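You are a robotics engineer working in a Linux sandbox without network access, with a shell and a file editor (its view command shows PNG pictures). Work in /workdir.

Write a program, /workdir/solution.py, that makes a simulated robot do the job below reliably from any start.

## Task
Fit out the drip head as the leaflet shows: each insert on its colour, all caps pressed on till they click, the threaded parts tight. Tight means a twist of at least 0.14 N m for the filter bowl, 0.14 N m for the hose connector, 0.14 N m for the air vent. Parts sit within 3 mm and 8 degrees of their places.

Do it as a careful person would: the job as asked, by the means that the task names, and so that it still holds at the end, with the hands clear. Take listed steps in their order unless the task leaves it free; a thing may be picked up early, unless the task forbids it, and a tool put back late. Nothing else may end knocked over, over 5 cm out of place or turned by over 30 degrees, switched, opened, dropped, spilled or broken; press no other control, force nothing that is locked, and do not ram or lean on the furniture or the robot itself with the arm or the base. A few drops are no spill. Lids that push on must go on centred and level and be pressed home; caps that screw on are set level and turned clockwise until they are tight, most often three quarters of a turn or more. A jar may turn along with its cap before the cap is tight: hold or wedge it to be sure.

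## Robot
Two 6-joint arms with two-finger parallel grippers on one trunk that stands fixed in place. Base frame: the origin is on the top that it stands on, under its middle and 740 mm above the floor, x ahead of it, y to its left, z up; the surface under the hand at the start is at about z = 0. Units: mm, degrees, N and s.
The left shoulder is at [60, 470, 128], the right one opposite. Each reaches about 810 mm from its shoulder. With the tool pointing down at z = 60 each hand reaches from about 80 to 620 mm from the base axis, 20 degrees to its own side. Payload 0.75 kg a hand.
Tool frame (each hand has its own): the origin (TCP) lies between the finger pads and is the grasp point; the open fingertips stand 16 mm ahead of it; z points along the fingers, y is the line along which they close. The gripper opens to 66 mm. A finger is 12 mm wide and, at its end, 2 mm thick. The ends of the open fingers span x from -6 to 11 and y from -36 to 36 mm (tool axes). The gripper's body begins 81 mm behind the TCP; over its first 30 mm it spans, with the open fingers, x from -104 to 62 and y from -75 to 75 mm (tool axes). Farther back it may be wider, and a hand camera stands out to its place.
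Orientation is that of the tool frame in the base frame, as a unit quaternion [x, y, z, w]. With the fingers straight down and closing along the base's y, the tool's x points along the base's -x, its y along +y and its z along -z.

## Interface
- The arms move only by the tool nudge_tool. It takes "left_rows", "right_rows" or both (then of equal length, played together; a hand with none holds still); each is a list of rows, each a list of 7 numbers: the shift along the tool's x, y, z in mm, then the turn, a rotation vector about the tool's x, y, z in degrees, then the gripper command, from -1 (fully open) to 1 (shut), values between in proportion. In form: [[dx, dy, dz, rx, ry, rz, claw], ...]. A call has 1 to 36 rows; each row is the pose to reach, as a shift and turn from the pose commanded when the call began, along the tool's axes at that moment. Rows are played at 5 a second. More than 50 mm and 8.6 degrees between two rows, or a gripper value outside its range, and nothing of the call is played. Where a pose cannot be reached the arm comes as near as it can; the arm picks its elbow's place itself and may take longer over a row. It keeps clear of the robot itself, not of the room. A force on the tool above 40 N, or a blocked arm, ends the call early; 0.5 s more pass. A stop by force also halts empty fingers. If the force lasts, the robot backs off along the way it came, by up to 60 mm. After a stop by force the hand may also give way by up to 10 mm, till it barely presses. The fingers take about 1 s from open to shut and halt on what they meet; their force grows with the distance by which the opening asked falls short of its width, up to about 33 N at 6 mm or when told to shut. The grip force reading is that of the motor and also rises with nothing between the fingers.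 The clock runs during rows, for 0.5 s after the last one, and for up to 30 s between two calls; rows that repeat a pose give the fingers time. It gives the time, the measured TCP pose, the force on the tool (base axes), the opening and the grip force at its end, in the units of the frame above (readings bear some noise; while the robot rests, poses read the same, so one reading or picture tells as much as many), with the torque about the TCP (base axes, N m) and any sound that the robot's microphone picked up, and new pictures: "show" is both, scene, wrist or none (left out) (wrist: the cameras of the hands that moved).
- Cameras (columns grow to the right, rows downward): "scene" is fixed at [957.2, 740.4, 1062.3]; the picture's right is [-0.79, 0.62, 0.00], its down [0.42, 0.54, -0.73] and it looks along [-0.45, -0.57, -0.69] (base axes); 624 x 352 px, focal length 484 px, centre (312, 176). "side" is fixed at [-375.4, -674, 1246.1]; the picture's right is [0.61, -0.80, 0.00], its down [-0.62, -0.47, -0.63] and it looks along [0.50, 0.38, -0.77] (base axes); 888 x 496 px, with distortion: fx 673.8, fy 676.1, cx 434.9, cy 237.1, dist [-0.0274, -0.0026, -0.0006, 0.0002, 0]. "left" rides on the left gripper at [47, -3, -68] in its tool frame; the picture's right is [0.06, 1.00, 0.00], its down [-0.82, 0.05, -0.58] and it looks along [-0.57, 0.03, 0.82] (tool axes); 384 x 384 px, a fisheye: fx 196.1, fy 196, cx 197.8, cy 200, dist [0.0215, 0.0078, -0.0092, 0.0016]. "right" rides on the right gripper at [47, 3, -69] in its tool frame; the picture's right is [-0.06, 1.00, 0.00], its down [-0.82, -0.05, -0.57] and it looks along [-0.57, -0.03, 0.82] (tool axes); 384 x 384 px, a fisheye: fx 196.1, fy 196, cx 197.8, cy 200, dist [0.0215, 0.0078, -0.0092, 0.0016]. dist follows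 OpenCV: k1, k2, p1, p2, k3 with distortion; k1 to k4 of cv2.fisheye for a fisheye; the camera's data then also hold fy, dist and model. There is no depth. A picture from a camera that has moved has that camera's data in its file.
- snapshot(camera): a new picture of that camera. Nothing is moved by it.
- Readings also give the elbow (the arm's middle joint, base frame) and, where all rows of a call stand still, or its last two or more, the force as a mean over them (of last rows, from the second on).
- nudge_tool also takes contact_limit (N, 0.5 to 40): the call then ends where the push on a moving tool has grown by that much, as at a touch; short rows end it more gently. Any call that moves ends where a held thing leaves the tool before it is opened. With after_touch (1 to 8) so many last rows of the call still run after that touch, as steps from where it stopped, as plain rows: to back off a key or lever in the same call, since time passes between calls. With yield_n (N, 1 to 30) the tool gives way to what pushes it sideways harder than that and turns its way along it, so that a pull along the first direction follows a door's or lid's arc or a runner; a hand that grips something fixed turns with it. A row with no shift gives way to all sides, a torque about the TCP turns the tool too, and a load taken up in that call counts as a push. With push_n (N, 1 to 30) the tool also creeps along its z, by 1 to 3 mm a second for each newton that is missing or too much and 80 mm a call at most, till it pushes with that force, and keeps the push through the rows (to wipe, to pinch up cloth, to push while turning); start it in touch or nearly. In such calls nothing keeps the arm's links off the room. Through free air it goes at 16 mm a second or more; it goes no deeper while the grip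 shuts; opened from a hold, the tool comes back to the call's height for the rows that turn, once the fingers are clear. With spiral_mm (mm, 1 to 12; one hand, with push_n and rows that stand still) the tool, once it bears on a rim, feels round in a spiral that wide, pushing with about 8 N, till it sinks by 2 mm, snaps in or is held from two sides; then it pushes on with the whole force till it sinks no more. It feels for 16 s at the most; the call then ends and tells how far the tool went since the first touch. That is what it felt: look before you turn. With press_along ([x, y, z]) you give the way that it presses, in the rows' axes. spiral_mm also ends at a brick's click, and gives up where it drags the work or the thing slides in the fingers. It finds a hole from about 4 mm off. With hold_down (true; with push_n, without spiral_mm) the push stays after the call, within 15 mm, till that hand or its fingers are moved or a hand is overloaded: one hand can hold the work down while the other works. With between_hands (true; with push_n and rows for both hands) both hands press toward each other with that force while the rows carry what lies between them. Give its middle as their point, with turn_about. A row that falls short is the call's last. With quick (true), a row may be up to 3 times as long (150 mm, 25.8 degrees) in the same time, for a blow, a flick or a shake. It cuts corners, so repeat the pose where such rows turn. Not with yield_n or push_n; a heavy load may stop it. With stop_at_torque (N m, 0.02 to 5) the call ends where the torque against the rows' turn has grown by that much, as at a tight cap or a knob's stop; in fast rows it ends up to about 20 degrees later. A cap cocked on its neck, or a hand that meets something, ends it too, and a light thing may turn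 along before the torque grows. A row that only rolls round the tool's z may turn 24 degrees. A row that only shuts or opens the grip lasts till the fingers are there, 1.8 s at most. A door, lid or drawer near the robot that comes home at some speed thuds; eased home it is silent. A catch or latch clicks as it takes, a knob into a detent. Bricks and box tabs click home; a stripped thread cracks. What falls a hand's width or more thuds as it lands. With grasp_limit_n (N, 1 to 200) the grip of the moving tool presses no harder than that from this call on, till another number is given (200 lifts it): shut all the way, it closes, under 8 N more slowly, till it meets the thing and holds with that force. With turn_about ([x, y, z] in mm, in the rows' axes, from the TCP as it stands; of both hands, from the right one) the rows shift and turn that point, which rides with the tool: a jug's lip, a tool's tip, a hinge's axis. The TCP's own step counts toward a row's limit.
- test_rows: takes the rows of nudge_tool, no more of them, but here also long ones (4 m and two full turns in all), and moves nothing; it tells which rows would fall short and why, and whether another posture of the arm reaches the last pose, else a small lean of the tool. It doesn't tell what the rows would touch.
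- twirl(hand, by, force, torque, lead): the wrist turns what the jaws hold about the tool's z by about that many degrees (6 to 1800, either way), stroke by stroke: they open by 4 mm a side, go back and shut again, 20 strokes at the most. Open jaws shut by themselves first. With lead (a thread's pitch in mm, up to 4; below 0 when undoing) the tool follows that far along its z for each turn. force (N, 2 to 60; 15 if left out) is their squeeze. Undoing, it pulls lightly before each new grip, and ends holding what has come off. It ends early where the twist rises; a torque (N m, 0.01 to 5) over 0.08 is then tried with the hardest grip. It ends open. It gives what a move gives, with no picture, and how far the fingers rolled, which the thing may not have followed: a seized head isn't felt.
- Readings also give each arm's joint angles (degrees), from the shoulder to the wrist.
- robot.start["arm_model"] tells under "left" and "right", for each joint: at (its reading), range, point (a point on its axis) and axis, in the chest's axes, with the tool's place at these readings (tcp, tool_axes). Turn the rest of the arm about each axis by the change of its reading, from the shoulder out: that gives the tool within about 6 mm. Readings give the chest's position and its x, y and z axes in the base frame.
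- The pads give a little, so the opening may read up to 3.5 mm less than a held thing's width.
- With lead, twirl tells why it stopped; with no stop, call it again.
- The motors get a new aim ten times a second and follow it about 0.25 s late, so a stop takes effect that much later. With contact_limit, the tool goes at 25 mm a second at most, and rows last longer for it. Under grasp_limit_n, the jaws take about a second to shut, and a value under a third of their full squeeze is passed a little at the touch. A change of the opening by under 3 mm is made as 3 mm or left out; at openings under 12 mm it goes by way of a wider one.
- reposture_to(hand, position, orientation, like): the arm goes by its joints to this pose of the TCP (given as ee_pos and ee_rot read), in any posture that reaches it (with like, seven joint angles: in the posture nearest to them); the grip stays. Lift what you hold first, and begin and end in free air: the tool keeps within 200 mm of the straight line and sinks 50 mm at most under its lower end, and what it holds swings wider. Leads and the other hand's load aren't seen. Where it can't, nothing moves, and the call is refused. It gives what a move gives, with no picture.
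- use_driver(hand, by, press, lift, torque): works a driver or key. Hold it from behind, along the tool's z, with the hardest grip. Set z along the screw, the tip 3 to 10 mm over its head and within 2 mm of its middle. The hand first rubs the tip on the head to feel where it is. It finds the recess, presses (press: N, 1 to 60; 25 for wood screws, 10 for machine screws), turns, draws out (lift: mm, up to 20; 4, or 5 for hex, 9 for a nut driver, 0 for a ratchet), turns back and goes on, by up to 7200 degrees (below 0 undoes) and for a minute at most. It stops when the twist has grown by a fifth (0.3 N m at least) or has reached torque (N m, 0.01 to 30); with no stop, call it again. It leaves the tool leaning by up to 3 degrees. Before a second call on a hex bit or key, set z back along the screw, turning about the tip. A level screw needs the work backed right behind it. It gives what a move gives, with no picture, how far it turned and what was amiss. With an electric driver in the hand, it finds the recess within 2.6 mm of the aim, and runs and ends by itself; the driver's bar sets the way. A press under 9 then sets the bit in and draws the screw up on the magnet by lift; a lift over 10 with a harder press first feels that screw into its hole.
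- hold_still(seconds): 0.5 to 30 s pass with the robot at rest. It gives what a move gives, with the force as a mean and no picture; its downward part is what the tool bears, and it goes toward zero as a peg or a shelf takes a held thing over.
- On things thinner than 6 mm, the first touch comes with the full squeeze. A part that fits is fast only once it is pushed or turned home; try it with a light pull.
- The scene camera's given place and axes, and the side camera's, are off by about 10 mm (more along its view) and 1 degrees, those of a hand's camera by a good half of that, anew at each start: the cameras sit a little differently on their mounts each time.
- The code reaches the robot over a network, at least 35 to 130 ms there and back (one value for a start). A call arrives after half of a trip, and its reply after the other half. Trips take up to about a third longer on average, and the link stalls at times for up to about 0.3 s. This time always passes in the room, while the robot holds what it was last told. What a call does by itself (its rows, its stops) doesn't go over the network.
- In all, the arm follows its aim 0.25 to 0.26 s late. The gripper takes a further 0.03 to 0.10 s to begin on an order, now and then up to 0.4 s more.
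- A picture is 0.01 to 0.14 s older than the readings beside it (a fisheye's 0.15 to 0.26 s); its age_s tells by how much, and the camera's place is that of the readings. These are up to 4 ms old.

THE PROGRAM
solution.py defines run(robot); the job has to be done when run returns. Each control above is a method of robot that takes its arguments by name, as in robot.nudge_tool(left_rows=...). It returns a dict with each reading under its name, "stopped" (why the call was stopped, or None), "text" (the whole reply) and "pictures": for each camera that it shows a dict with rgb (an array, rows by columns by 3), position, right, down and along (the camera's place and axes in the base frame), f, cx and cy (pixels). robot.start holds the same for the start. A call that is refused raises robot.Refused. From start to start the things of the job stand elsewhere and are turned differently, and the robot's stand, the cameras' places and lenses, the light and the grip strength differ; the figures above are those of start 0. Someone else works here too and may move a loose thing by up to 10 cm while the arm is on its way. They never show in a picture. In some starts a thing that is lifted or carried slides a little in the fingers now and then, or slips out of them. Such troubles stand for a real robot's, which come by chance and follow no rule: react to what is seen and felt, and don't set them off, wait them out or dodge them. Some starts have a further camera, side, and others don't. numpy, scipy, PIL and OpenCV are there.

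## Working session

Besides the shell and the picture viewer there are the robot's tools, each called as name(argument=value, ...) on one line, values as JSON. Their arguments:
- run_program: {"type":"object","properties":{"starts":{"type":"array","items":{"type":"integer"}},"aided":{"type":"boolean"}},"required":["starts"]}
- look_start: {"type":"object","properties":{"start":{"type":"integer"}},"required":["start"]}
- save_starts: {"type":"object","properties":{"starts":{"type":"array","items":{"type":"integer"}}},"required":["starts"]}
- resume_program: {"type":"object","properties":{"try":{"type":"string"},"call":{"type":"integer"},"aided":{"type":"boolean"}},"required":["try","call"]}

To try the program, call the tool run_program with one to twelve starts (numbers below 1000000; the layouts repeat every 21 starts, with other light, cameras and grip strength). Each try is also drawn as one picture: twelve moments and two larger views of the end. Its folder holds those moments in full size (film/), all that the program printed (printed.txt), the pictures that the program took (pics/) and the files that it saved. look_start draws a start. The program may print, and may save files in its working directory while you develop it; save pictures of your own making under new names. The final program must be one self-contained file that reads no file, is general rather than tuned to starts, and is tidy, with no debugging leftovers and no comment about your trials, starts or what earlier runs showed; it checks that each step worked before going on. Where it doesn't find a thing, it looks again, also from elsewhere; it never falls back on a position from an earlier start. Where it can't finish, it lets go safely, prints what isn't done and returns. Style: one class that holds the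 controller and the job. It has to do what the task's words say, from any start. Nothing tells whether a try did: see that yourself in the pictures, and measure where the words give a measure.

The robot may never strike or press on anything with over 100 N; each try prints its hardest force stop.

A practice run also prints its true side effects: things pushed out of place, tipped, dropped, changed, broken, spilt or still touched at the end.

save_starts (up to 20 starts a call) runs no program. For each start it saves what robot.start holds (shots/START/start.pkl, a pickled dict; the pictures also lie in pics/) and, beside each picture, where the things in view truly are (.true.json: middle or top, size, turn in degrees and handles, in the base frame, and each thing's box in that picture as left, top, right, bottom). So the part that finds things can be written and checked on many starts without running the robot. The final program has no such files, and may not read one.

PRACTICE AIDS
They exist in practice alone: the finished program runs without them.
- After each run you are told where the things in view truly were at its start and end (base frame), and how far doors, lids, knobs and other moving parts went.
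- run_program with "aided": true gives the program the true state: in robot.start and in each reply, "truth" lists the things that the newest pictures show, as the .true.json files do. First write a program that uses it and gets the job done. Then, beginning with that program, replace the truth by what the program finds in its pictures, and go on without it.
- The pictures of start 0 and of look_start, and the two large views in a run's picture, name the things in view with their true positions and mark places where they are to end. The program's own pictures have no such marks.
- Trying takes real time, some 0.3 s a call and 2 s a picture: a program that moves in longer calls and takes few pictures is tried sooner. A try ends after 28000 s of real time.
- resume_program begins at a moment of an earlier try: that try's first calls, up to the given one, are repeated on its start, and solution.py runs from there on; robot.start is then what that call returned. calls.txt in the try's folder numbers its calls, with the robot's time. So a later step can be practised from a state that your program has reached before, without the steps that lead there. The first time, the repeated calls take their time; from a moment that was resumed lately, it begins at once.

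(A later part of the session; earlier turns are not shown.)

```bash
cd /workdir && cat src/b_math.py src/c_core.py
```

```text
def turn(rotvec):
    """Rotation matrix of a rotation vector in degrees."""
    return Rotation.from_rotvec(rotvec, degrees=True).as_matrix()


def rotvec(matrix):
    return Rotation.from_matrix(matrix).as_rotvec(degrees=True)


def pose(position=(0, 0, 0), axes=np.eye(3)):
    position, axes = np.asarray(position, float), np.asarray(axes, float)
    out = np.zeros(np.broadcast_shapes(position.shape[:-1], axes.shape[:-2]) + (4, 4))
    out[..., :3, :3], out[..., :3, 3], out[..., 3, 3] = axes, position, 1
    return out


def step(vector):
    """The pose that a shift and a rotation vector, six numbers in all, stand for."""
    vector = np.asarray(vector, float)
    return pose(vector[..., :3], turn(vector[..., 3:]))


def unstep(matrix):
    return np.concatenate([matrix[..., :3, 3], rotvec(matrix[..., :3, :3])], -1)


def shifted(matrix, shift):
    return pose(matrix[..., :3, 3] + shift, matrix[..., :3, :3])


def carry(matrix, points):
    return np.asarray(points, float) @ matrix[:3, :3].T + matrix[:3, 3]


def unit(vectors):
    return vectors / (np.linalg.norm(vectors, axis=-1, keepdims=True) + 1e-9)


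def angle_between(a, b):
    return np.degrees(np.arccos(np.clip(np.sum(unit(a) * unit(b), -1), -1, 1)))


def axis_turn(axis, degrees):
    """Rotation matrices about y (axis 1) or z (axis 2)."""
    c, s = np.cos(np.radians(degrees)), np.sin(np.radians(degrees))
    i, j = (axis + 1) % 3, (axis + 2) % 3
    out = np.zeros(np.shape(degrees) + (3, 3))
    out[..., axis, axis], out[..., i, i], out[..., j, j], out[..., j, i], out[..., i, j] = 1, c, c, s, -s
    return out


def forward(hand, joints):
    """Tool poses at these joint angles."""
    position, axes = SHOULDER[hand], np.eye(3)
    for k, axis in enumerate((2, 1, 1, 2, 1, 2)):
        axes = axes @ axis_turn(axis, joints[..., k])
        position = position + axes @ LINKS[k]
    return pose(position, axes)


def tool_rates(hand, joints, point=(0, 0, 0)):
    """How far a point of the tool moves for a degree of each joint."""
    places = forward(hand, joints + np.vstack([np.zeros(6), 0.01 * np.eye(6)]))[:, :3] @ (*point, 1)
    return (places[1:] - places[0]) / 0.01


def inverse(hand, tool):
    """Elbow-up joint angles for these tool poses; out of reach, the arm comes out straight."""
    axes = tool[..., :3, :3]
    wrist = tool[..., :3, 3] - LINKS[5, 2] * axes[..., 2] - SHOULDER[hand]
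    upper, fore, crank = np.linalg.norm(LINKS[1]), LINKS[2, 2], np.arctan2(LINKS[1, 0], LINKS[1, 2])
    bend = np.arccos(np.clip((np.sum(wrist ** 2, -1) - upper ** 2 - fore ** 2) / (2 * upper * fore), -1, 1))
    lean = (np.arctan2(np.hypot(wrist[..., 0], wrist[..., 1]), wrist[..., 2])
            - np.arctan2(fore * np.sin(bend), upper + fore * np.cos(bend)))
    waist = np.arctan2(wrist[..., 1], wrist[..., 0])
    rest = np.swapaxes(axis_turn(2, np.degrees(waist)) @ axis_turn(1, np.degrees(lean + bend)), -1, -2) @ axes
    return np.degrees(np.stack([waist, lean - crank, bend + crank, np.arctan2(rest[..., 1, 2], rest[..., 0, 2]),
                                np.arccos(np.clip(rest[..., 2, 2], -1, 1)),
                                np.arctan2(rest[..., 2, 1], -rest[..., 2, 0])], -1))


def slack(joints):
    """How far each joint sags from its aim under the arm's weight, and the half width of its friction play."""
    sag = np.sin(np.radians(np.cumsum(joints[[1, 2, 4]]) + (11.2, 0, 0))) @ JOINT_SAG
    return sag, JOINT_PLAY + PLAY_PER_SAG * np.abs(sag)


def joint_margin(hand, tool):
    joints = inverse(hand, tool)
    return np.minimum(joints - JOINT_LOW, JOINT_HIGH - joints).min(-1)


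def hand_axes(heading, pitch=0.0):
    """Tool axes with the camera looking toward the heading, and the fingers pitched that way from straight down."""
    return axis_turn(2, heading) @ axis_turn(1, 180 - np.asarray(pitch, float))


def bearing(hand, point):
    return np.degrees(np.arctan2(point[1] - SHOULDER[hand][1], point[0] - SHOULDER[hand][0]))


def project(lens, points):
    """Pixels of points given in the frame of a fisheye camera."""
    off_axis = np.hypot(points[..., 0], points[..., 1]) + 1e-9
    theta = np.arctan2(off_axis, points[..., 2])
    scale = theta * np.polyval([*lens["dist"][::-1], 1], theta ** 2) / off_axis
    return points[..., :2] * scale[..., None] * (lens["f"], lens["fy"]) + (lens["cx"], lens["cy"])


def unproject(lens, pixels):
    flat = (np.asarray(pixels, float) - (lens["cx"], lens["cy"])) / (lens["f"], lens["fy"])
    bent = np.linalg.norm(flat, axis=-1, keepdims=True) + 1e-9
    theta = bent
    for _ in range(4):
        theta = bent / np.polyval([*lens["dist"][::-1], 1], theta ** 2)
    return np.concatenate([flat / bent * np.sin(theta), np.cos(theta)], -1)


def sample(image, pixels):
    """Bilinear values of an image; zero outside it."""
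    flat = np.asarray(pixels, np.float32).reshape(-1, 2)
    padded = np.pad(flat, ((0, 1024 - len(flat) % 1024), (0, 0))).reshape(-1, 1024, 2)
    values = cv2.remap(image, padded, None, cv2.INTER_LINEAR).reshape(-1, *image.shape[2:])
    return values[:len(flat)].reshape(pixels.shape[:-1] + image.shape[2:])


def tints(image):
    """Masks of the colours that matter, in a picture balanced on the table's wood."""
    logs = np.log(image + 8)
    warm, golden, light = logs[..., 0] - logs[..., 1], logs[..., 1] - logs[..., 2], image[..., 1]
    excess = golden - np.interp(light, (60, 170, 210, 250), (0.58, 0.51, 0.45, 0.36))
    sallow = cv2.GaussianBlur(golden - warm, (0, 0), 1)
    sallow -= np.maximum(cv2.medianBlur(np.clip(sallow * 250, 0, 255).astype(np.uint8), 71) / 250, 0.26)
    ruddy = warm > np.maximum(0.22 + 0.4 * golden, 0.4)
    found = {"red": ruddy & (golden < warm - 0.1),
             "orange": ruddy & (golden >= warm - 0.1),
             "yellow": (warm > -0.1) & (warm < 0.42) & (excess > -0.05) & (sallow > np.interp(light, (70, 200), (0.3, 0.1))),
             "green": (warm < -0.12) & (golden > 0.22),
             "blue": (golden < -0.08) & (warm < 0.1)}
    found["blue"] |= grown(found["blue"], 2) & (excess < -0.25) & (warm < 0.22)
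    plain = ~np.any(list(found.values()), 0)
    found["grey"] = plain & ((excess < -0.16) | (light < 50))
    found["wood"] = plain & ~found["grey"]
    return found


def cast(eye, rays, cylinders, boxes=()):
    """Distance, index (-1 for none) and whether it is an end face, of the first solid that each ray meets."""
    solids = np.array([c[:5] for c in cylinders], float)
    rays = np.where(np.abs(rays) < 1e-9, 1e-9, rays)
    offset = eye[:2] - solids[:, :2]
    a, b = np.sum(rays[:, :2] ** 2, 1)[:, None], rays[:, :2] @ offset.T
    root = b * b - a * (np.sum(offset ** 2, 1) - solids[:, 2] ** 2)
    wall_in, wall_out = ((-b + s * np.sqrt(np.maximum(root, 0))) / a for s in (-1, 1))
    low, high = ((solids[:, k] - eye[2]) / rays[:, 2:] for k in (3, 4))
    enter = np.maximum(wall_in, np.minimum(low, high))
    met = (root > 0) & (enter > 0) & (enter < np.minimum(wall_out, np.maximum(low, high)))
    distances, ends = [np.where(met, enter, np.inf)], [enter > wall_in]
    for corners in boxes:
        planes = (np.array(corners)[:, None] - eye) / rays
        enter = planes.min(0).max(1, keepdims=True)
        distances.append(np.where((enter > 0) & (enter < planes.max(0).min(1, keepdims=True)), enter, np.inf))
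        ends.append(planes.min(0)[:, 2:] == enter)
    distances, rows = np.hstack(distances), np.arange(len(rays))
    first = distances.argmin(1)
    nearest = distances[rows, first]
    return nearest, np.where(np.isfinite(nearest), first, -1), np.hstack(ends)[rows, first] | np.isinf(nearest)


def edge_points(eye, cylinders, boxes=(), spacing=2.5):
    """Points, tangents and owners' indices along the rims and the sides of solids as seen from the eye."""
    groups = []
    for k, (x, y, radius, z0, z1, _) in enumerate(cylinders):
        around = np.linspace(0, 2 * np.pi, max(20, int(6.3 * radius / spacing)), endpoint=False)
        spokes = np.c_[np.cos(around), np.sin(around), 0 * around]
        groups += [(radius * spokes + (x, y, z), np.cross(UP, spokes), k) for z in ((z0, z1) if z1 - z0 > 2 else (z1,))]
        graze = np.arccos(min(1, radius / np.hypot(eye[0] - x, eye[1] - y)))
        heights = np.arange(z0 + spacing / 2, z1 - 1, spacing)[:, None] * UP
        for side in np.arctan2(eye[1] - y, eye[0] - x) + np.array([-graze, graze]):
            groups.append((heights + (x + radius * np.cos(side), y + radius * np.sin(side), 0), 0 * heights + UP, k))
    for k, corners in enumerate(boxes):
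        rounding = 2.0
        inner = np.array(corners) + [[rounding], [-rounding]]
        for along, side, level in np.ndindex(2, 2, 2):
            run = np.arange(inner[0, along] + 2, inner[1, along] - 2, 1.8 * spacing)
            points, tangents = np.zeros((2, len(run), 3))
            points[:, along], points[:, 1 - along], points[:, 2] = run, inner[side, 1 - along], inner[level, 2]
            tangents[:, along] = 1
            out = unit(np.cross(points - eye, tangents))
            out *= np.sign(out[:, 1 - along] * (side - 0.5) + out[:, 2] * (level - 0.5))[:, None]
            groups.append((points + rounding * out, tangents, len(cylinders) + k))
    return (np.vstack([g[0] for g in groups]), np.vstack([g[1] for g in groups]),
            np.concatenate([np.full(len(g[0]), g[2]) for g in groups]))


def image_normals(lens, body, points, tangents):
    """Pixels of a body's edge points, and the unit normals of its edges there; the body's pose is in the camera's frame."""
    pixels = project(lens, carry(body, points))
    along = unit(project(lens, carry(body, points + 0.1 * tangents)) - pixels)
    return pixels, along[:, ::-1] * (-1, 1)


def find_steps(image, pixels, normals, contrasts, reach):
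    """Offsets along the normals, and weights, of the nearby colour steps most like the expected contrasts."""
    offsets = np.arange(-reach - 1.5, reach + 1.6, 0.5)
    size = np.linalg.norm(contrasts, axis=1)
    profiles = np.sum(sample(image, pixels[:, None] + offsets[:, None] * normals[:, None]) * unit(contrasts)[:, None], 2)
    slopes, offsets = profiles[:, 4:] - profiles[:, :-4], offsets[2:-2]
    best = (slopes * np.exp(-0.5 * (offsets / reach) ** 2))[:, 1:-1].argmax(1) + 1
    before, peak, after = (slopes[np.arange(len(best)), best + k] for k in (-1, 0, 1))
    found = (peak >= before) & (peak >= after) & (peak > np.maximum(0.2 * size, 5))
    return (offsets[best] + 0.25 * (before - after) / np.minimum(before - 2 * peak + after, -1e-6),
            found * np.clip(peak / 30, 0, 1))


def track(view, body, edges, spread, reaches, pivot=np.eye(4)):
    """Moves a body (posed in the camera's frame) till its edges lie on those of the picture.

    edges(body, reach) gives points, pixels, normals and contrasts. The spread is how far the first pose may be off, as a
    step in the pivot frame, which is given in the body's.
    """
    prior, moved = np.diag(1 / np.asarray(spread, float) ** 2), np.zeros(6)
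    before, after = body @ pivot, np.linalg.inv(pivot)
    information, share, count = np.zeros((6, 6)), 0.0, 0
    for reach in reaches:
        points, pixels, normals, contrasts = edges(before @ step(moved) @ after, reach)
        if len(points) < 8:
            return Record(pose=body, information=np.zeros((6, 6)), share=0.0, count=0, moved=0 * moved)
        offsets, strength = find_steps(view.image, pixels, normals, contrasts, reach)
        goals, points = pixels + offsets[:, None] * normals, carry(after, points)
        for _ in range(3):
            trials = before @ step(moved + np.vstack([np.zeros(6), 0.01 * np.eye(6)]))
            misses = np.array([np.sum((project(view.lens, carry(t, points)) - goals) * normals, 1) for t in trials])
            slopes = (misses[1:] - misses[0]) / 0.01
            weights = strength / (1 + (misses[0] / (reach / 4)) ** 2) / (reach / 2) ** 2
            information = (slopes * weights) @ slopes.T
            moved = moved - np.linalg.solve(information + prior, slopes @ (weights * misses[0]) + prior @ moved)
        fitting = (strength > 0) & (np.abs(misses[0]) < 0.8)
        share, count = fitting.mean(), int(fitting.sum())
    return Record(pose=before @ step(moved) @ after, information=information, share=share, count=count, moved=moved)


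def placed(shape, x=0.0, y=0.0, z=0.0):
    """A part's cylinders with its foot at this point."""
    return [(x, y, radius, z + z0, z + z1, colour) for radius, z0, z1, colour in shape]


def silhouette(view, body, shape):
    """The mask of a part that has this pose in the base frame."""
    mask, around = np.zeros(view.image.shape[:2], bool), np.linspace(0, 2 * np.pi, 16, endpoint=False)
    for radius, *ends, _ in shape:
        rims = np.vstack([np.c_[radius * np.cos(around), radius * np.sin(around), z + 0 * around] for z in ends])
        mask |= shadow(view, carry(body, rims))
    return mask


def shadow(view, points):
    """The mask of the convex body round these points."""
    corners = cv2.convexHull(pixels_of(view, points).astype(np.float32))[:, 0]
    return cv2.fillConvexPoly(np.zeros(view.image.shape[:2], np.uint8), np.round(corners * 8).astype(np.int32), 1, shift=3) > 0


def grown(mask, pixels):
    return cv2.dilate(mask.astype(np.uint8), cv2.getStructuringElement(cv2.MORPH_ELLIPSE, (2 * pixels + 1,) * 2)) > 0


def resting(kind, spot, floor=0.0, tip=0.0, heading=0.0):
    """The pose of a part with its middle over the spot: upright, or tipped by 90 or 180 degrees toward the heading."""
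    length, radius = SHAPES[kind][-1][2], max(c[0] for c in SHAPES[kind])
    axes = axis_turn(2, heading) @ axis_turn(1, tip)
    return pose((spot[0], spot[1], floor + (radius if tip == 90 else length / 2)) - axes[:, 2] * length / 2, axes)


def middle(part):
    return carry(part.pose, (0, 0, SHAPES[part.kind][-1][2] / 2))


def among(part, parts):
    return any(part is other for other in parts)


def displacement(kind, old, new):
    """The least motion that takes a part from one pose to the other, whichever end is which."""
    centre = (0, 0, SHAPES[kind][-1][2] / 2)
    axis = new[:3, 2] if new[:3, 2] @ old[:3, 2] >= 0 else -new[:3, 2]
    axes = turn(unit(np.cross(old[:3, 2], axis)) * angle_between(old[:3, 2], axis))
    return pose(carry(new, centre) - axes @ carry(old, centre), axes)


def on_level(view, pixels, height):
    """Where the rays of these pixels meet the level of that height."""
    rays = unproject(view.lens, pixels) @ view.camera[:3, :3].T
    return view.camera[:3, 3] + rays * ((height - view.camera[2, 3]) / np.minimum(rays[..., 2], -1e-3))[..., None]


def pixels_of(view, points):
    return project(view.lens, carry(np.linalg.inv(view.camera), points))


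def level_grid(view, height, cell, half):
    """A square grid of points at this height under the camera."""
    grid = np.stack(np.meshgrid(*[np.arange(-half, half) * cell] * 2, [0], indexing="ij"), -1)[:, :, 0]
    return grid + (*view.camera[:2, 3], height)


def best_placement(grid, marks, headings):
< truncated lines 307-440 >
...    arm, now = self.arms[hand], self.joints(hand)
        if opening is not None:
            arm.opening = float(np.clip(opening, 0, FULL_OPENING))
        path = inverse(hand, np.array(poses) @ np.linalg.inv(arm.local)) - arm.offsets
        sag, play = slack(now)
        lag, aims = np.clip(inverse(hand, arm.command) + sag - now, -play, play), []
        for change, joints, force in zip(np.diff(path, axis=0, prepend=now[None]), path, np.broadcast_to(push, len(path))):
            sag, play = slack(joints)
            lag = np.clip(lag + change * play / 0.1, -play, play)
            torques = -force * np.degrees(tool_rates(hand, joints, PINCH)[:, 2]) / 1000
            aims.append(joints - sag + lag + torques / JOINT_STIFFNESS)
        reply = self.send(hand, forward(hand, np.array(aims + aims[-1:] * rest)), **options)
        if free and not reply["stopped"]:
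            miss = np.clip(self.joints(hand) - path[-1], -1, 1)
            arm.command, arm.doubt = forward(hand, inverse(hand, arm.command) + arm.doubt * miss), max(0.3, 0.6 * arm.doubt)
        return reply

    def between(self, start, goal, stride, swing=6.5):
        """Poses along the straight way, the start left out."""
        shift, spin = goal[:3, 3] - start[:3, 3], rotvec(goal[:3, :3] @ start[:3, :3].T)
        count = int(max(1, np.ceil(np.linalg.norm(shift) / stride), np.ceil(np.linalg.norm(spin) / swing)))
        return [pose(start[:3, 3] + k / count * shift, turn(k / count * spin) @ start[:3, :3]) for k in range(1, count + 1)]

    def go(self, hand, *goals, stride=38.0, opening=None, look=False):
        """Moves through the goals in free air; gives the view from the last one if asked to look."""
        poses = [self.tool(hand)]
        for goal in goals:
            poses += self.between(poses[-1], goal, stride)
        return self.follow(hand, poses[1:], opening, look)

    def follow(self, hand, poses, opening=None, look=False):
        options = {"show": "wrist", "rest": 1} if look else {}
        reply = self.play(hand, poses, opening, free=True, **options)
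        if "left the tool" in str(reply["stopped"]) and not self.arms[hand].held:
            reached = np.linalg.norm(unstep(np.linalg.inv(self.tool(hand)) @ poses), axis=1).argmin()
            reply = self.play(hand, poses[reached:], opening, free=True, **options)
        if reply["stopped"]:
            raise self.Setback(f"the {hand} hand was stopped: {reply['stopped']}")
        if np.linalg.norm(self.tool(hand)[:3, 3] - poses[-1][:3, 3]) > 30:
            raise self.Setback(f"the {hand} hand fell short of its goal")
        if look:
            return self.view(hand, reply) if hand in reply["pictures"] else self.snap(hand)

    def sweep(self, hand, start, goal):
        """Poses along the joints' even way between two poses, without the sag of that way."""
        joints = inverse(hand, np.array([start, goal]))
        for count in range(1, 200):
            share = np.linspace(0, 1, count + 1)
            poses = forward(hand, joints[0] + share[:, None] * (joints[1] - joints[0]))
            poses[:, 2, 3] = np.maximum(poses[:, 2, 3], np.interp(share, (0, 1), (start[2, 3], goal[2, 3])))
            strides = unstep(np.linalg.inv(poses[:-1]) @ poses[1:])
            if np.linalg.norm(strides[:, :3], axis=1).max() < 36 and np.linalg.norm(strides[:, 3:], axis=1).max() < 7:
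                break
        return [*poses[1:-1], goal]

    def raised(self, hand, low, height):
        """The pose above this one at the height, or as near to that as the arm reaches."""
        ladder = shifted(low, np.linspace(max(0, height - low[2, 3]), 0, 20)[:, None] * UP)
        reached = joint_margin(hand, ladder) > 5
        return ladder[reached.argmax()] if reached.any() else low

    def travel(self, hand, goal, opening=None, look=False):
        """Moves up, over all things and down to the goal, drawing the arm in where the way is narrow."""
        arm, start = self.arms[hand], self.tool(hand)
        height = max([66] + [c[4] for c in self.head_solids()]) + 40 + (GRIPS[arm.held.kind][0] if arm.held else 0)
        ways = []
        if np.linalg.norm((goal - start)[:2, 3]) < 15 and np.linalg.norm(rotvec(goal[:3, :3] @ start[:3, :3].T)) < 12:
            return self.go(hand, goal, stride=20, opening=opening, look=look)
        for higher, nearer in ((0, 0), (0, 60), (60, 0), (60, 130), (130, 130)):
            above_start, above_goal = (self.raised(hand, end, height + higher) for end in (start, goal))
            over = self.sweep(hand, above_start, above_goal)
            if nearer:
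                via = over[(len(over) - 1) // 2]
                via = shifted(via, nearer * unit((SHOULDER[hand] - via[:3, 3]) * (1, 1, 0)))
                if joint_margin(hand, via) < 0:
                    continue
                over = self.sweep(hand, above_start, via) + self.sweep(hand, via, above_goal)
            up = self.between(start, above_start, 30) if above_start[2, 3] > start[2, 3] + 8 else []
            down = self.between(above_goal, goal, 25) if above_goal[2, 3] > goal[2, 3] else []
            ways.append((self.clearance(np.array(over), arm.opening, arm.held, carried=arm.hold).min(), up + over + down))
            if ways[-1][0] > 15:
                break
        return self.follow(hand, max(ways, key=lambda way: way[0])[1], opening, look)

    def roll(self, hand, degrees, swing, rest=0, **options):
        """Turns the wrist alone, clockwise as seen from behind the hand, by this swing a row."""
        count = int(np.ceil(abs(degrees) / swing))
        angles = np.r_[np.arange(1, count + 1) / count, np.ones(rest)] * degrees
        return self.send(hand, spun(self.arms[hand].command, angles), swing=24, **options)

    def grip(self, hand, opening, rest=0, **options):
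        arm = self.arms[hand]
        arm.opening = float(np.clip(opening, 0, FULL_OPENING))
        return self.send(hand, np.array([arm.command] * (1 + rest)), **options)

    # ------------------------------------------------------------------ pictures

    def snap(self, hand):
        return self.view(hand, self.call("snapshot", camera=hand))

    def view(self, hand, reply):
        """A hand camera's picture, balanced on the table's wood, with the arm's state at that time."""
        arm, lens = self.arms[hand], reply["pictures"][hand]
        image = cv2.GaussianBlur(lens["rgb"].astype(np.float32), (0, 0), 0.5)
        view = Record(hand=hand, lens=lens, image=image, joints=self.joints(hand), width=self.width(hand),
                      camera=self.tool(hand) @ arm.mount)
        view.free = view.beyond_hand = self.past_the_hand(view)
        if arm.held:
            view.free = view.free * ~grown(silhouette(view, self.tool(hand) @ arm.hold, SHAPES[arm.held.kind]), 6)
        red, green, blue = image[view.free > 0].T
        woody = (red > 1.1 * green) & (red < 1.6 * green) & (green > 1.15 * blue) & (green < 2.4 * blue) & (red > 90)
        if woody.sum() > 500:
            image *= (WOOD / np.median(image[view.free > 0][woody], 0)).astype(np.float32)
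        view.tints = tints(image)
        return view

    def past_the_hand(self, view):
        """1 where the picture shows something other than the lens's rim or the gripper."""
        arm = self.arms[view.hand]
        shade = ((arm.rays[..., 2] < 0.47) | (arm.rays @ arm.mount[2, :3] < 0.1)).astype(np.uint8)
        for side in (-1, 1):
            for corners in FINGER_SHADE:
                rim = np.concatenate(np.linspace(corners, np.roll(corners, -1, 0), 8, endpoint=False, axis=1))
                rim = (rim + (0, view.width / 2, 0)) * (1, side, 1)
                cv2.fillPoly(shade, [project(view.lens, carry(np.linalg.inv(arm.mount), rim)).round().astype(np.int32)], 1)
        shade[[0, -1]] = shade[:, [0, -1]] = 1
        return 1 - cv2.dilate(shade, np.ones((5, 5), np.uint8)).astype(np.float32)

    # ------------------------------------------------------------------ calibration

    def measure_mount(self, view):
        """Finds where the camera sits on its hand from the outlines of the empty fingers."""
        arm = self.arms[view.hand]
        points = np.vstack([np.linspace(a, b, n) for a, b, n in FINGER_EDGES]) + (0, view.width / 2, 0)
        tangents = np.vstack([np.tile(unit(np.subtract(b, a)), (n, 1)) for a, b, n in FINGER_EDGES])
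        points, tangents = np.vstack([points, points * (1, -1, 1)]), np.vstack([tangents, tangents * (-1, 1, -1)])

        def edges(body, _=None):
            return (points, *image_normals(view.lens, body, points, tangents), np.full((len(points), 3), 60.0))

        origin = pose(arm.given_mount[:3, 3])
        guesses = np.stack(np.meshgrid(*(np.arange(-n, n + 1, 3.0) for n in (15, 12, 21))), -1).reshape(-1, 3)
        pixels = project(view.lens, (points - origin[:3, 3] - guesses[:, None]) @ arm.given_mount[:3, :3])
        across, light = 4 * edges(np.linalg.inv(arm.given_mount))[2], np.log(view.image.mean(2) + 30)
        support = np.clip(sample(light, pixels + across) - sample(light, pixels - across), -0.7, 0.7).sum(1)
        guess = shifted(arm.given_mount, guesses[support.argmax()])
        fit = track(view, np.linalg.inv(guess), edges, (6, 6, 6, 0.6, 0.6, 0.6), (6, 4, 3, 2, 2), origin)
        if fit.share < 0.5:
            return False
        arm.finger_fits.append((np.linalg.inv(fit.pose), origin, self.weights(fit.information, 0.15, 0.2)))
        if len(arm.finger_fits) == 1:
            arm.mount = arm.finger_fits[0][0]
        return True

    @staticmethod
    def weights(information, shift, swing):
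        """Whitens the misses of a fitted pose, allowing for this much error of the model as well."""
        spread = np.linalg.inv(information + 1e-4 * np.eye(6)) + np.diag([shift ** 2] * 3 + [swing ** 2] * 3)
        return np.linalg.cholesky(np.linalg.inv(spread)).T

    def head_solids(self):
        return HEAD_CYLINDERS + [c for part in self.fitted for c in placed(SHAPES[part.kind], *part.seat)]

    def head_edges(self, view, body):
        cylinders = self.head_solids()
        eye, axes = np.linalg.inv(body)[:3, 3], body[:3, :3]
        points, tangents, owners = edge_points(eye, HEAD_CYLINDERS, HEAD_BOXES[:2])
        on_box = owners >= len(HEAD_CYLINDERS)
        owners = owners + on_box * (len(cylinders) - len(HEAD_CYLINDERS))
        pixels, normals = image_normals(view.lens, body, points, tangents)
        keep = sample(view.free, pixels) > 0.99
        points, pixels, normals, owners, on_box = (a[keep] for a in (points, pixels, normals, owners, on_box))
        paints = np.array([COLOURS[c[5]] for c in cylinders] + [COLOURS["grey"]] * len(HEAD_BOXES) + [COLOURS["board"]])
        hits = [cast(eye, unproject(view.lens, pixels + s * normals) @ axes, cylinders, HEAD_BOXES) for s in (-2.2, -0.6, 0.6, 2.2)]
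        colours = [paints[index] * np.where(end, 1, 0.72)[:, None] for _, index, end in hits]
        distance = np.linalg.norm(points - eye, axis=1)
        seen = (((hits[1][1] == owners) | (hits[2][1] == owners)) & (np.minimum(hits[1][0], hits[2][0]) > distance - 7)
                & np.all([(h[1] < len(HEAD_CYLINDERS)) | (h[1] >= len(cylinders)) for h in hits], 0))
        plain = np.all(colours[0] == colours[1], 1) & np.all(colours[2] == colours[3], 1)
        contrasts = colours[3] - colours[0]
        size = np.linalg.norm(contrasts, axis=1)
        keep = seen & np.where(on_box, size > 80, plain & (size > 28))
        return points[keep], pixels[keep], normals[keep], contrasts[keep]

    def sight_head(self, view, rough=False, head=None):
        """Measures the camera's pose against the head; what the arm's model lacks becomes its local correction."""
        arm = self.arms[view.hand]
        modelled = forward(view.hand, view.joints + arm.offsets)
        body = np.linalg.inv(modelled @ arm.mount) @ (self.head if head is None else head)
        spread, reaches = ((12, 12, 12, 4, 4, 4), (10, 8, 6, 4, 3, 2, 2)) if rough else ((2, 2, 2, 0.5, 0.5, 0.5), (5, 3, 2))
        fit = track(view, body, lambda b, _: self.head_edges(view, b), spread, reaches, np.linalg.inv(body))
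        if fit.count < 50 or fit.share < 0.45:
            return None
        view.camera = self.head @ np.linalg.inv(fit.pose)
        arm.local = np.linalg.inv(modelled) @ view.camera @ np.linalg.inv(arm.mount)
        return Record(hand=view.hand, joints=view.joints, head=fit.pose, weights=self.weights(fit.information, 0.6, 0.2),
                      count=fit.count, share=fit.share)

    def calibrate(self):
        """Solves for the head's place, the joint offsets and the cameras' mounts from all sightings."""
        def unpack(x):
            return pose((x[0], x[1], 0), axis_turn(2, x[2])), dict(zip(HANDS, x[3:].reshape(2, 12)))

        def mount(hand, errors):
            given = self.arms[hand].given_mount
            return pose(given[:3, 3] + errors[6:9], turn(errors[9:]) @ given[:3, :3])

        def misses(x):
            head, errors = unpack(x)
            out = []
            for hand, arm in self.arms.items():
                out.append(errors[hand] / (1.1, 0.6, 0.6, 2.5, 2, 2.5, 6, 6, 9, 0.5, 0.5, 0.5))
                for measured, origin, weights in arm.finger_fits:
                    out.append(weights @ unstep(np.linalg.inv(origin) @ measured @ np.linalg.inv(mount(hand, errors[hand])) @ origin))
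                own = [s for s in self.sightings if s.hand == hand]
                if own:
                    cameras = forward(hand, np.array([s.joints for s in own]) + errors[hand][:6]) @ mount(hand, errors[hand])
                    gaps = unstep(np.linalg.inv(cameras) @ head @ np.linalg.inv([s.head for s in own]))
                    out.append(np.einsum("nij,nj->ni", [s.weights for s in own], gaps).ravel())
            return np.concatenate(out)

        start = [*self.head[:2, 3], rotvec(self.head[:3, :3])[2]]
        for arm in self.arms.values():
            start += [*arm.offsets, *(arm.mount - arm.given_mount)[:3, 3], *rotvec(arm.mount[:3, :3] @ arm.given_mount[:3, :3].T)]
        self.head, errors = unpack(least_squares(misses, start, loss="soft_l1", f_scale=2, max_nfev=12).x)
        for hand, arm in self.arms.items():
            arm.offsets, arm.mount, arm.local = errors[hand][:6], mount(hand, errors[hand]), np.eye(4)

    def spot_head(self, view):
        """The head's rough pose, from its pattern of coloured rings; None if it is not in view."""
        grid = level_grid(view, 39, 3.0, 150)
        maps = {c: cv2.GaussianBlur(sample(view.tints[c] * view.free, pixels_of(view, grid)), (0, 0), 2.5)
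                for c in (*INSERTS, "grey")}
        marks = ([(x, y, np.minimum(maps[c], 0.2) + 0.2 * maps[c]) for x, y, c in OUTLETS if c in INSERTS]
                 + [(0, y, np.minimum(maps["grey"], 0.2)) for y in (-50, 0, 50)])
        support, head = best_placement(grid, marks, range(0, 360, 4))
        return head if support > 1.1 else None
```

```bash
cd /workdir && sed -n 305,360p src/b_math.py && sed -n 1,82p src/c_core.py
```

```text
def best_placement(grid, marks, headings):
    """The support for, and the pose on the table of, the pattern whose marks (x, y, map) gather most from their maps."""
    cell, best = grid[1, 0, 0] - grid[0, 0, 0], (-np.inf, None)
    for heading in headings:
        axes = axis_turn(2, heading)
        support = sum(np.roll(values, np.round(-axes[:2, :2] @ (x, y) / cell).astype(int), (0, 1)) for x, y, values in marks)
        if support.max() > best[0]:
            best = (support.max(), pose(grid[np.unravel_index(support.argmax(), support.shape)] * (1, 1, 0), axes))
    return best


def box_gap(frame, box, points):
    """How far the points are from a box that stands on the table; negative within it."""
    local = carry(np.linalg.inv(frame), points)
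    beyond = np.maximum(np.subtract((*box[0][:2], -999), local), local - box[1])
    return np.linalg.norm(np.maximum(beyond, 0), axis=-1) + np.minimum(beyond.max(-1), 0)


def spun(body, degrees):
    """The pose turned about its own z."""
    return body @ pose(np.zeros(np.shape(degrees) + (3,)), axis_turn(2, degrees))


def hand_points(opening):
    """Points on the outside of a hand, and the room that each needs round it."""
    share = np.linspace(0, 1, 12)[:, None, None] ** 1.5
    tip, root = (np.array([(x, y, z) for x in np.linspace(*xs, 4) for y in ys])
                 for xs, ys, z in (((-4, 10), (0, 2.5), 15.5), ((-33, 27), (9, 42), -76)))
    finger = ((1 - share) * tip + share * root).reshape(-1, 3) + (0, opening / 2, 0)
    rail = [(x, y, z, 10) for x in (-25, 0, 25) for y in np.linspace(-67, 67, 9) for z in (-90, -110)]
    box = [(x, y, z, 8) for x, z in ((-100, -104), (-85, -111), (-70, -118), (-107, -118)) for y in (-15, 0, 15)]
    rest = np.array(rail + box + [(47, 0, -72, 12), (50, 0, -100, 12), (0, 0, -150, 50), (0, 0, -200, 50)])
    return np.vstack([finger, finger * (1, -1, 1), rest[:, :3]]), np.r_[np.zeros(2 * len(finger)), rest[:, 3]]


def tip_of(body):
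    """0 for an upright part, 90 for one that lies, 180 for one on its head."""
    return 90 * int(round(angle_between(body[:3, 2], UP) / 90))


def nominal_hold(kind, slant, height):
    """A part's pose in the tool's frame, when pinched at this height with the fingers at this slant to its axis.

    A thin part that is taken from the side lies out toward the fingers' ends, which have to stay above the table.
    """
    axes = axis_turn(1, slant - 180)
    sine, cosine = np.abs(axes[[0, 2], 2])
    outward = max(0, 3.5 * sine + 7 * cosine + 1 - GRIPS[kind][1] / 2) * np.sign(axes[2, 0]) if sine > 0.6 else 0
    pinch = (0.5 if kind in THREADED and slant == 0 else PINCH[0], *PINCH[1:])
    return pose(pinch + axes @ (outward, 0, -height), axes)


def pinched(hold):
    """The hold as the closing fingers leave it: the part's axis in the plane midway between them."""
    return pose(hold[:3, 3] * (1, 0, 1), axis_turn(1, np.degrees(np.arctan2(hold[0, 2], hold[2, 2]))))
class DripHeadJob:
    """The controller of both arms and the job that they do."""

    class Setback(Exception):
        """A step did not work out; it may be tried again."""

    def __init__(self, robot):
        self.robot = robot
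        self.reading = robot.start
        self.arms = {hand: self.new_arm(hand) for hand in HANDS}
        self.head = None
        self.sightings = []
        self.fitted = []
        self.parts = []
        self.wood_seen = np.zeros(MAP_SIZE, bool)
        self.walls = self.table = self.rack = None
        self.cells = np.stack(np.meshgrid(*map(np.arange, (*MAP_SIZE, 1)), indexing="ij"), -1)[:, :, 0] * MAP_CELL + MAP_CORNER
        self.chance = np.random.default_rng(0)
        self.clicks = 0

    def new_arm(self, hand):
        camera = self.reading["pictures"][hand]
        tool = pose(self.reading[hand + "_ee_pos"], Rotation.from_quat(self.reading[hand + "_ee_rot"]).as_matrix())
        seen = pose(camera["position"], turn(rotvec(np.array([camera["right"], camera["down"], camera["along"]]).T)))
        mount = np.linalg.inv(tool) @ seen
        rays = unproject(camera, np.stack(np.meshgrid(*map(np.arange, camera["rgb"].shape[1::-1])), -1))
        return Record(given_mount=mount, mount=mount, offsets=np.zeros(6), local=np.eye(4),
                      command=pose(tool[:3, 3] + 3.5 * UP, tool[:3, :3]), doubt=0.8,
                      opening=FULL_OPENING, held=None, hold=None, rays=rays, finger_fits=[])

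    # ------------------------------------------------------------------ motion

    def call(self, name, **arguments):
        try:
            reply = getattr(self.robot, name)(**arguments)
        except self.robot.Refused as refusal:
            raise self.Setback(f"a call was refused: {refusal}")
        if "left_ee_pos" in reply:
            self.reading = reply
        self.clicks += any(sound in str(reply.get("heard")) for sound in ("snap", "click"))
        return reply

    def joints(self, hand):
        """The joint angles as read, sharpened by the finer reading of the tool's place."""
        coarse = np.delete(np.array(self.reading[hand + "_joint angles"], float), 2) * JOINT_SIGN[hand]
        rates = tool_rates(hand, coarse)
        miss = self.reading[hand + "_ee_pos"] - forward(hand, coarse)[:3, 3]
        return coarse + rates @ np.linalg.solve(rates.T @ rates + 3 * np.eye(3), miss)

    def width(self, hand):
        return self.reading[hand + "_gripper_width"]

    def tool(self, hand):
        """Where the tool truly is: the calibrated arm, corrected by the last look at the head."""
        arm = self.arms[hand]
        return forward(hand, self.joints(hand) + arm.offsets) @ arm.local

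    def send(self, hand, aims, show="none", swing=8.3, **options):
        """Sends rows for the commanded poses, in as many calls as it takes, and keeps track of the last."""
        arm, poses = self.arms[hand], []
        claw = 1 - 2 * arm.opening / FULL_OPENING
        for start, aim in zip([arm.command, *aims], aims):
            poses += self.between(start, aim, 48, swing)
        while poses:
            batch, poses = poses[:36], poses[36:]
            rows = [[*row.tolist(), claw] for row in unstep(np.linalg.inv(arm.command) @ batch).round(4)]
            reply = self.call("nudge_tool", **{hand + "_rows": rows}, show="none" if poses else show, **options)
            arm.command = pose(batch[-1][:3, 3], turn(rotvec(batch[-1][:3, :3])))
            if reply["stopped"] or any("reach" in key for key in reply):
                arm.command, arm.doubt = forward(hand, self.joints(hand)), 0.7
                break
        return reply

    def play(self, hand, poses, opening=None, rest=0, push=0.0, free=False, **options):
        """Moves through true poses, one a row, leading each joint by its sag and its friction play.

        With push (N, one value or one a row) the joints are led further, by as much as presses straight down that hard.
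        Where the tool ends in free air, its miss corrects the record of the commanded pose.
        """
        arm, now = self.arms[hand], self.joints(hand)
        if opening is not None:
            arm.opening = float(np.clip(opening, 0, FULL_OPENING))
```

```bash
cd /workdir && cat src/d_survey.py src/e_parts.py
```

```text
    # ------------------------------------------------------------------ finding the head

    def overlook(self, hand, point, distance, swing=0.0, pitch=0.0):
        """The tool pose whose camera has this point in the middle of its free field."""
        axes = hand_axes(bearing(hand, point) + swing, pitch)
        return pose(np.asarray(point, float) - distance * axes[:, 2] - axes @ self.arms[hand].given_mount[:3, 3], axes)

    def park(self, hand):
        goal = pose((300, np.sign(SHOULDER[hand][1]) * 440, 230), hand_axes(0))
        if np.linalg.norm((self.tool(hand) - goal)[:3, 3]) > 40:
            self.travel(hand, goal)

    def find_head(self):
        """Looks over the table till the head is found, first roughly and then by its edges."""
        for hand, x, y in (("right", 320, -110), ("left", 320, 90), ("right", 300, -260), ("left", 300, 260),
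                           ("right", 200, -110), ("left", 200, 110)):
            point, swing = (x, y, 39), -bearing(hand, (x, y)) / 2
            for distance in (230, 200, 180):
                view = self.look_at(hand, point, distance, swing)
                self.head = view and self.spot_head(view)
                if self.head is None:
                    break
                centred = np.linalg.norm(self.head[:2, 3] - point[:2]) < 50
                sighting = self.sight_head(view, rough=True) if centred else None
                if sighting:
                    self.sightings.append(sighting)
                    self.calibrate()
                    return
                point = carry(self.head, (0, 0, 39))
        raise self.Setback("the drip head was not found")

    def reachable_overlook(self, hand, point, distance, swing=0.0, pitch=0.0):
        """The same, with less swing and more pitch as far as the reach calls for it."""
        goals = [self.overlook(hand, point, distance, swing * share, pitch + more)
                 for share, mores in ((1, (0, 6, 12)), (0.6, (6, 12, 20)), (0.3, (12, 20, 28)), (0, (20, 28, 36, 44))) for more in mores]
        return next((goal for goal in goals if joint_margin(hand, goal) > 8), None)

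    def look_at(self, hand, point, distance, swing=0.0, pitch=0.0):
        """The view of a point from above; None if this hand can't get there safely."""
        goal = self.reachable_overlook(hand, point, distance, swing, pitch)
        if goal is None or self.clearance(goal[None], FULL_OPENING)[0] < 10:
            return None
        self.park(HANDS[hand == "left"])
        return self.travel(hand, goal, FULL_OPENING, look=True)

    def calibrate_arm(self, hand):
        """Sights the head from several postures."""
        side = np.sign(SHOULDER[hand][1])
        for y, distance, swing, pitch in ((10, 200, 30, 0), (40, 150, 60, 0), (0, 150, 85, 10), (30, 170, 10, 25),
                                          (50, 140, -15, 0), (30, 160, -55, 5), (60, 190, 30, -8)):
            point = carry(self.head, (0, side * y + 20 * (side > 0), 39))
            view = self.look_at(hand, point, distance, side * swing, pitch)
            if view:
                self.measure_mount(view)
                self.learn_from(view)
        if sum(s.hand == hand for s in self.sightings) < 4:
            raise self.Setback(f"the {hand} hand could not be calibrated on the drip head")

    def learn_from(self, view):
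        known = sum(s.hand == view.hand for s in self.sightings)
        sighting = self.sight_head(view, rough=known < 3)
        if sighting is None and known < 3 and (spotted := self.spot_head(view)) is not None:
            sighting = self.sight_head(view, rough=True, head=spotted)
        if sighting:
            self.sightings.append(sighting)
            self.calibrate()

    # ------------------------------------------------------------------ finding the parts

    def head_masks(self, view):
        """The pixels of the head's coloured rings and fitted parts, and those of the whole head."""
        rings, whole = np.zeros((2, *view.free.shape), bool)
        for x, y, *cylinder in self.head_solids():
            mask = whole if cylinder[3] in ("grey", "thread") else rings
            mask |= silhouette(view, self.head @ pose((x, y, 0)), [cylinder])
        for corners in HEAD_BOXES:
            whole |= shadow(view, carry(self.head, np.stack(np.meshgrid(*np.transpose(corners)), -1).reshape(-1, 3)))
        return grown(rings, 3), grown(rings | whole, 4)

    def boxes(self):
        """The flat-topped things on the table, each with the frame in which it is given."""
        return ([(self.head, box) for box in (*HEAD_BOXES, BOARD) if self.head is not None]
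                + [(self.rack, RACK_PLATE)] * (self.rack is not None))

    def floor_at(self, spot):
        """The height of what lies under this spot."""
        return max([0.0] + [box[1][2] for frame, box in self.boxes() if box_gap(frame, box, (*spot[:2], 0)) < 0])

    def spot_rack(self, view):
        """Notes the rack's pose if the view shows its pattern of dark holes in wooden collars."""
        grid = level_grid(view, 22, 2.0, 120)
        pixels = pixels_of(view, grid)
        light = cv2.GaussianBlur(np.log(sample(view.image[..., 1], pixels) + 20), (0, 0), 0.6)
        wooden = sample(view.tints["wood"] * view.free, pixels)
        ring = [(round(4.4 * np.cos(a)), round(4.4 * np.sin(a))) for a in np.arange(8) * np.pi / 4]
        holes = np.min([np.roll(light, at, (0, 1)) * np.roll(wooden, at, (0, 1)) for at in ring], 0) - light
        holes = cv2.dilate(np.clip(holes / 0.25, 0, 1), np.ones((2, 2), np.uint8)) + 0.1 * np.clip(holes, 0, 1)
        support, rack = best_placement(grid, [(x, y, holes) for x, y, *_ in RACK_COLLARS], range(0, 180, 2))
        if support > 4.6:
            self.rack = rack

    def survey(self, hand, turned=0):
        """Looks over this hand's side of the table and round the head."""
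        side = np.sign(SHOULDER[hand][1])
        points = [SHOULDER[hand] * (1, 1, 0) + reach * axis_turn(2, -side * (angle + turned))[:, 0] for angle, reach in
                  ((28, 450), (4, 450), (2, 290), (4, 165), (50, 160), (92, 200), (86, 400), (64, 420), (55, 290), (28, 300))]
        points += [carry(self.head, (105, y, 0)) for y in ((-110, 0) if side < 0 else (220, 100))]
        for point in points:
            view = self.look_at(hand, point, 240 - turned, side * turned)
            if view:
                self.take_stock(view)

    def take_stock(self, view):
        """Adds what a view shows to the list of loose parts and to the map; gives the parts that it showed."""
        self.spot_rack(view)
        rings, head = self.head_masks(view)
        eye, shown = view.camera[:3, 3], []
        for seen in self.spot_parts(view, rings, head):
            gaps = [np.linalg.norm((middle(seen) - middle(part))[:2]) / (1 if part.kind == seen.kind else 0.6)
                    for part in self.parts]
            weight = seen.score ** 2 * (200 / seen.distance) ** 2 * ((eye - middle(seen))[2] / seen.distance) ** 2
            if gaps and min(gaps) < 22:
                part = self.parts[int(np.argmin(gaps))]
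            else:
                part = Record(kind=seen.kind, votes=0.0, quality=0.0, failures=0)
                self.parts.append(part)
            if part.kind != seen.kind:
                part.votes -= weight
                if part.votes > 0:
                    continue
                part.kind, part.votes, part.quality = seen.kind, 0.0, 0.0
            part.votes = min(part.votes + weight, 1.5)
            if weight > 0.7 * part.quality:
                part.pose, part.quality = seen.pose, weight
            shown.append(part)
        plain = (view.free > 0) & ~head
        for part in self.parts:
            area = silhouette(view, part.pose, SHAPES[part.kind])
            ray = middle(part) - eye
            if (not among(part, shown) and angle_between(ray, -UP) < 45 and area.any()
                    and plain[grown(area, 3)].all() and view.tints["wood"][area].mean() > 0.8):
                part.votes -= 0.6 * (200 / np.linalg.norm(ray)) ** 2
        self.parts = [part for part in self.parts if part.votes > 0]
        self.map_table(view)
        return shown

    def map_table(self, view):
        wood = cv2.erode((view.tints["wood"] * view.free).astype(np.float32), np.ones((3, 3), np.uint8))
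        self.wood_seen |= ((sample(wood, pixels_of(view, self.cells)) > 0.9)
                           & (angle_between(self.cells - view.camera[:3, 3], -UP) < 58))

    def raise_walls(self):
        """Takes all that is not the table's top for a wall: a leaning one ahead, like the leaflet, an upright one beside."""
        cells = self.cells
        table = self.wood_seen | (box_gap(self.head, BOARD, cells) < 10)
        for x, y, radius in ([(*c[:2], c[2] + 35) for c in STANDS]
                             + [(*middle(p)[:2], GRIPS[p.kind][1] / 2 + 10) for p in self.parts if p.votes > 0.3]):
            table |= np.hypot(cells[..., 0] - x, cells[..., 1] - y) < radius
        table = cv2.morphologyEx(table.astype(np.uint8), cv2.MORPH_OPEN, np.ones((7, 7), np.uint8))
        labels = cv2.connectedComponents(table, connectivity=4)[1]
        table = labels == labels[tuple(((self.head[:3, 3] - MAP_CORNER) / MAP_CELL).astype(int)[:2])]
        wall = cv2.morphologyEx((~table & (cells[..., 0] > 60)).astype(np.uint8), cv2.MORPH_OPEN, np.ones((13, 13), np.uint8))
        inside, outside = (cv2.distanceTransform(m, cv2.DIST_L2, 5) * MAP_CELL for m in (wall, 1 - wall))
        self.walls, self.table = outside - inside, table

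    def spot_parts(self, view, rings, head):
        """The loose parts that this view shows, each with the resting pose that best explains its patch of colour."""
        hidden, found = grown(view.free == 0, 1), []
        for tint, kinds in KINDS_BY_TINT.items():
            mask = view.tints[tint] & (view.free > 0) & ~(head | grown(view.tints["blue"], 2) if tint == "grey" else rings)
            mask = cv2.morphologyEx(mask.astype(np.uint8), cv2.MORPH_OPEN, np.ones((3, 3), np.uint8))
            for contour in cv2.findContours(mask, cv2.RETR_EXTERNAL, cv2.CHAIN_APPROX_NONE)[0]:
                patch = cv2.drawContours(np.zeros_like(mask), [contour], 0, 1, -1) > 0
                if not 20 < patch.sum() < 30000 or (patch & hidden).any():
                    continue
                around = grown(patch, 6) & ~grown(patch, 3) & ~head & ~hidden
                if around.any() and view.tints["wood"][around].mean() < 0.45:
                    continue
                if tint == "grey":
                    dark = np.percentile(view.image[..., 1][patch], 40) < 0.72 * np.median(view.image[..., 1][grown(patch, 9) & ~patch])
                    kinds = ("blank", "bowl") if dark else ("cap",)
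                part = self.explain(view, patch, kinds)
                if part and part.score > 0.5:
                    found.append(part)
        return found

    def explain(self, view, patch, kinds):
        """The part and resting pose whose outline overlaps the patch best."""
        centre, area, best = np.argwhere(patch).mean(0)[::-1], patch.sum(), None
        rough = on_level(view, centre, 15)
        if np.linalg.norm(rough - view.camera[:3, 3]) > 450 or angle_between(rough - view.camera[:3, 3], -UP) > 52:
            return None
        for kind in kinds:
            for tip, heading in [(0, 0)] + [(90, heading) for heading in range(0, 180, 15)]:
                shape, spot = SHAPES[kind] if tip else TINTED.get(kind, SHAPES[kind]), rough
                for _ in range(3):
                    body = resting(kind, spot, self.floor_at(spot), tip, heading)
                    tinted = carry(body, (0, 0, (shape[0][1] + shape[-1][2]) / 2))
                    spot = spot + on_level(view, centre, tinted[2]) - tinted
                drawn = silhouette(view, body, shape)
                common = np.count_nonzero(drawn & patch)
                score = common / (np.count_nonzero(drawn) + area - common) - 0.08 * (tip > 0)
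                if best is None or score > best.score:
                    best = Record(kind=kind, pose=body, score=score, distance=np.linalg.norm(spot - view.camera[:3, 3]))
        return best

    def sight_part(self, view, kind, body, spread, reaches, axes=np.eye(3)):
        """Fits a part's outline in the picture, from a pose in the base frame; None if it is not there.

        The spread is how far that pose may be off, along and about the given axes.
        """
        solids = placed(SHAPES[kind])
        colours = np.array([c[5] for c in solids] + ["none"])

        def edges(body, reach):
            eye = np.linalg.inv(body)[:3, 3]
            points, tangents, _ = edge_points(eye, solids, spacing=1.3)
            pixels, normals = image_normals(view.lens, body, points, tangents)
            sides = [cast(eye, unproject(view.lens, pixels + s * normals) @ body[:3, :3], solids) for s in (0.3, -0.3)]
            contrasts = np.subtract(*(sample(view.image, pixels + s * (reach + 0.5) * normals) for s in (1, -1)))
            keep = ((colours[sides[0][1]] != colours[sides[1][1]]) & (sample(view.beyond_hand, pixels) > 0.99)
                    & (np.abs(np.sum(unit(points - eye) * tangents, 1)) < 0.985))
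            return points[keep], pixels[keep], normals[keep], contrasts[keep]

        pivot = pose((0, 0, GRIPS[kind][0]), body[:3, :3].T @ axes)
        fit = track(view, np.linalg.inv(view.camera) @ body, edges, spread, reaches, pivot)
        fit.pose = view.camera @ fit.pose
        return fit if fit.count >= 15 and fit.share > 0.4 else None
```

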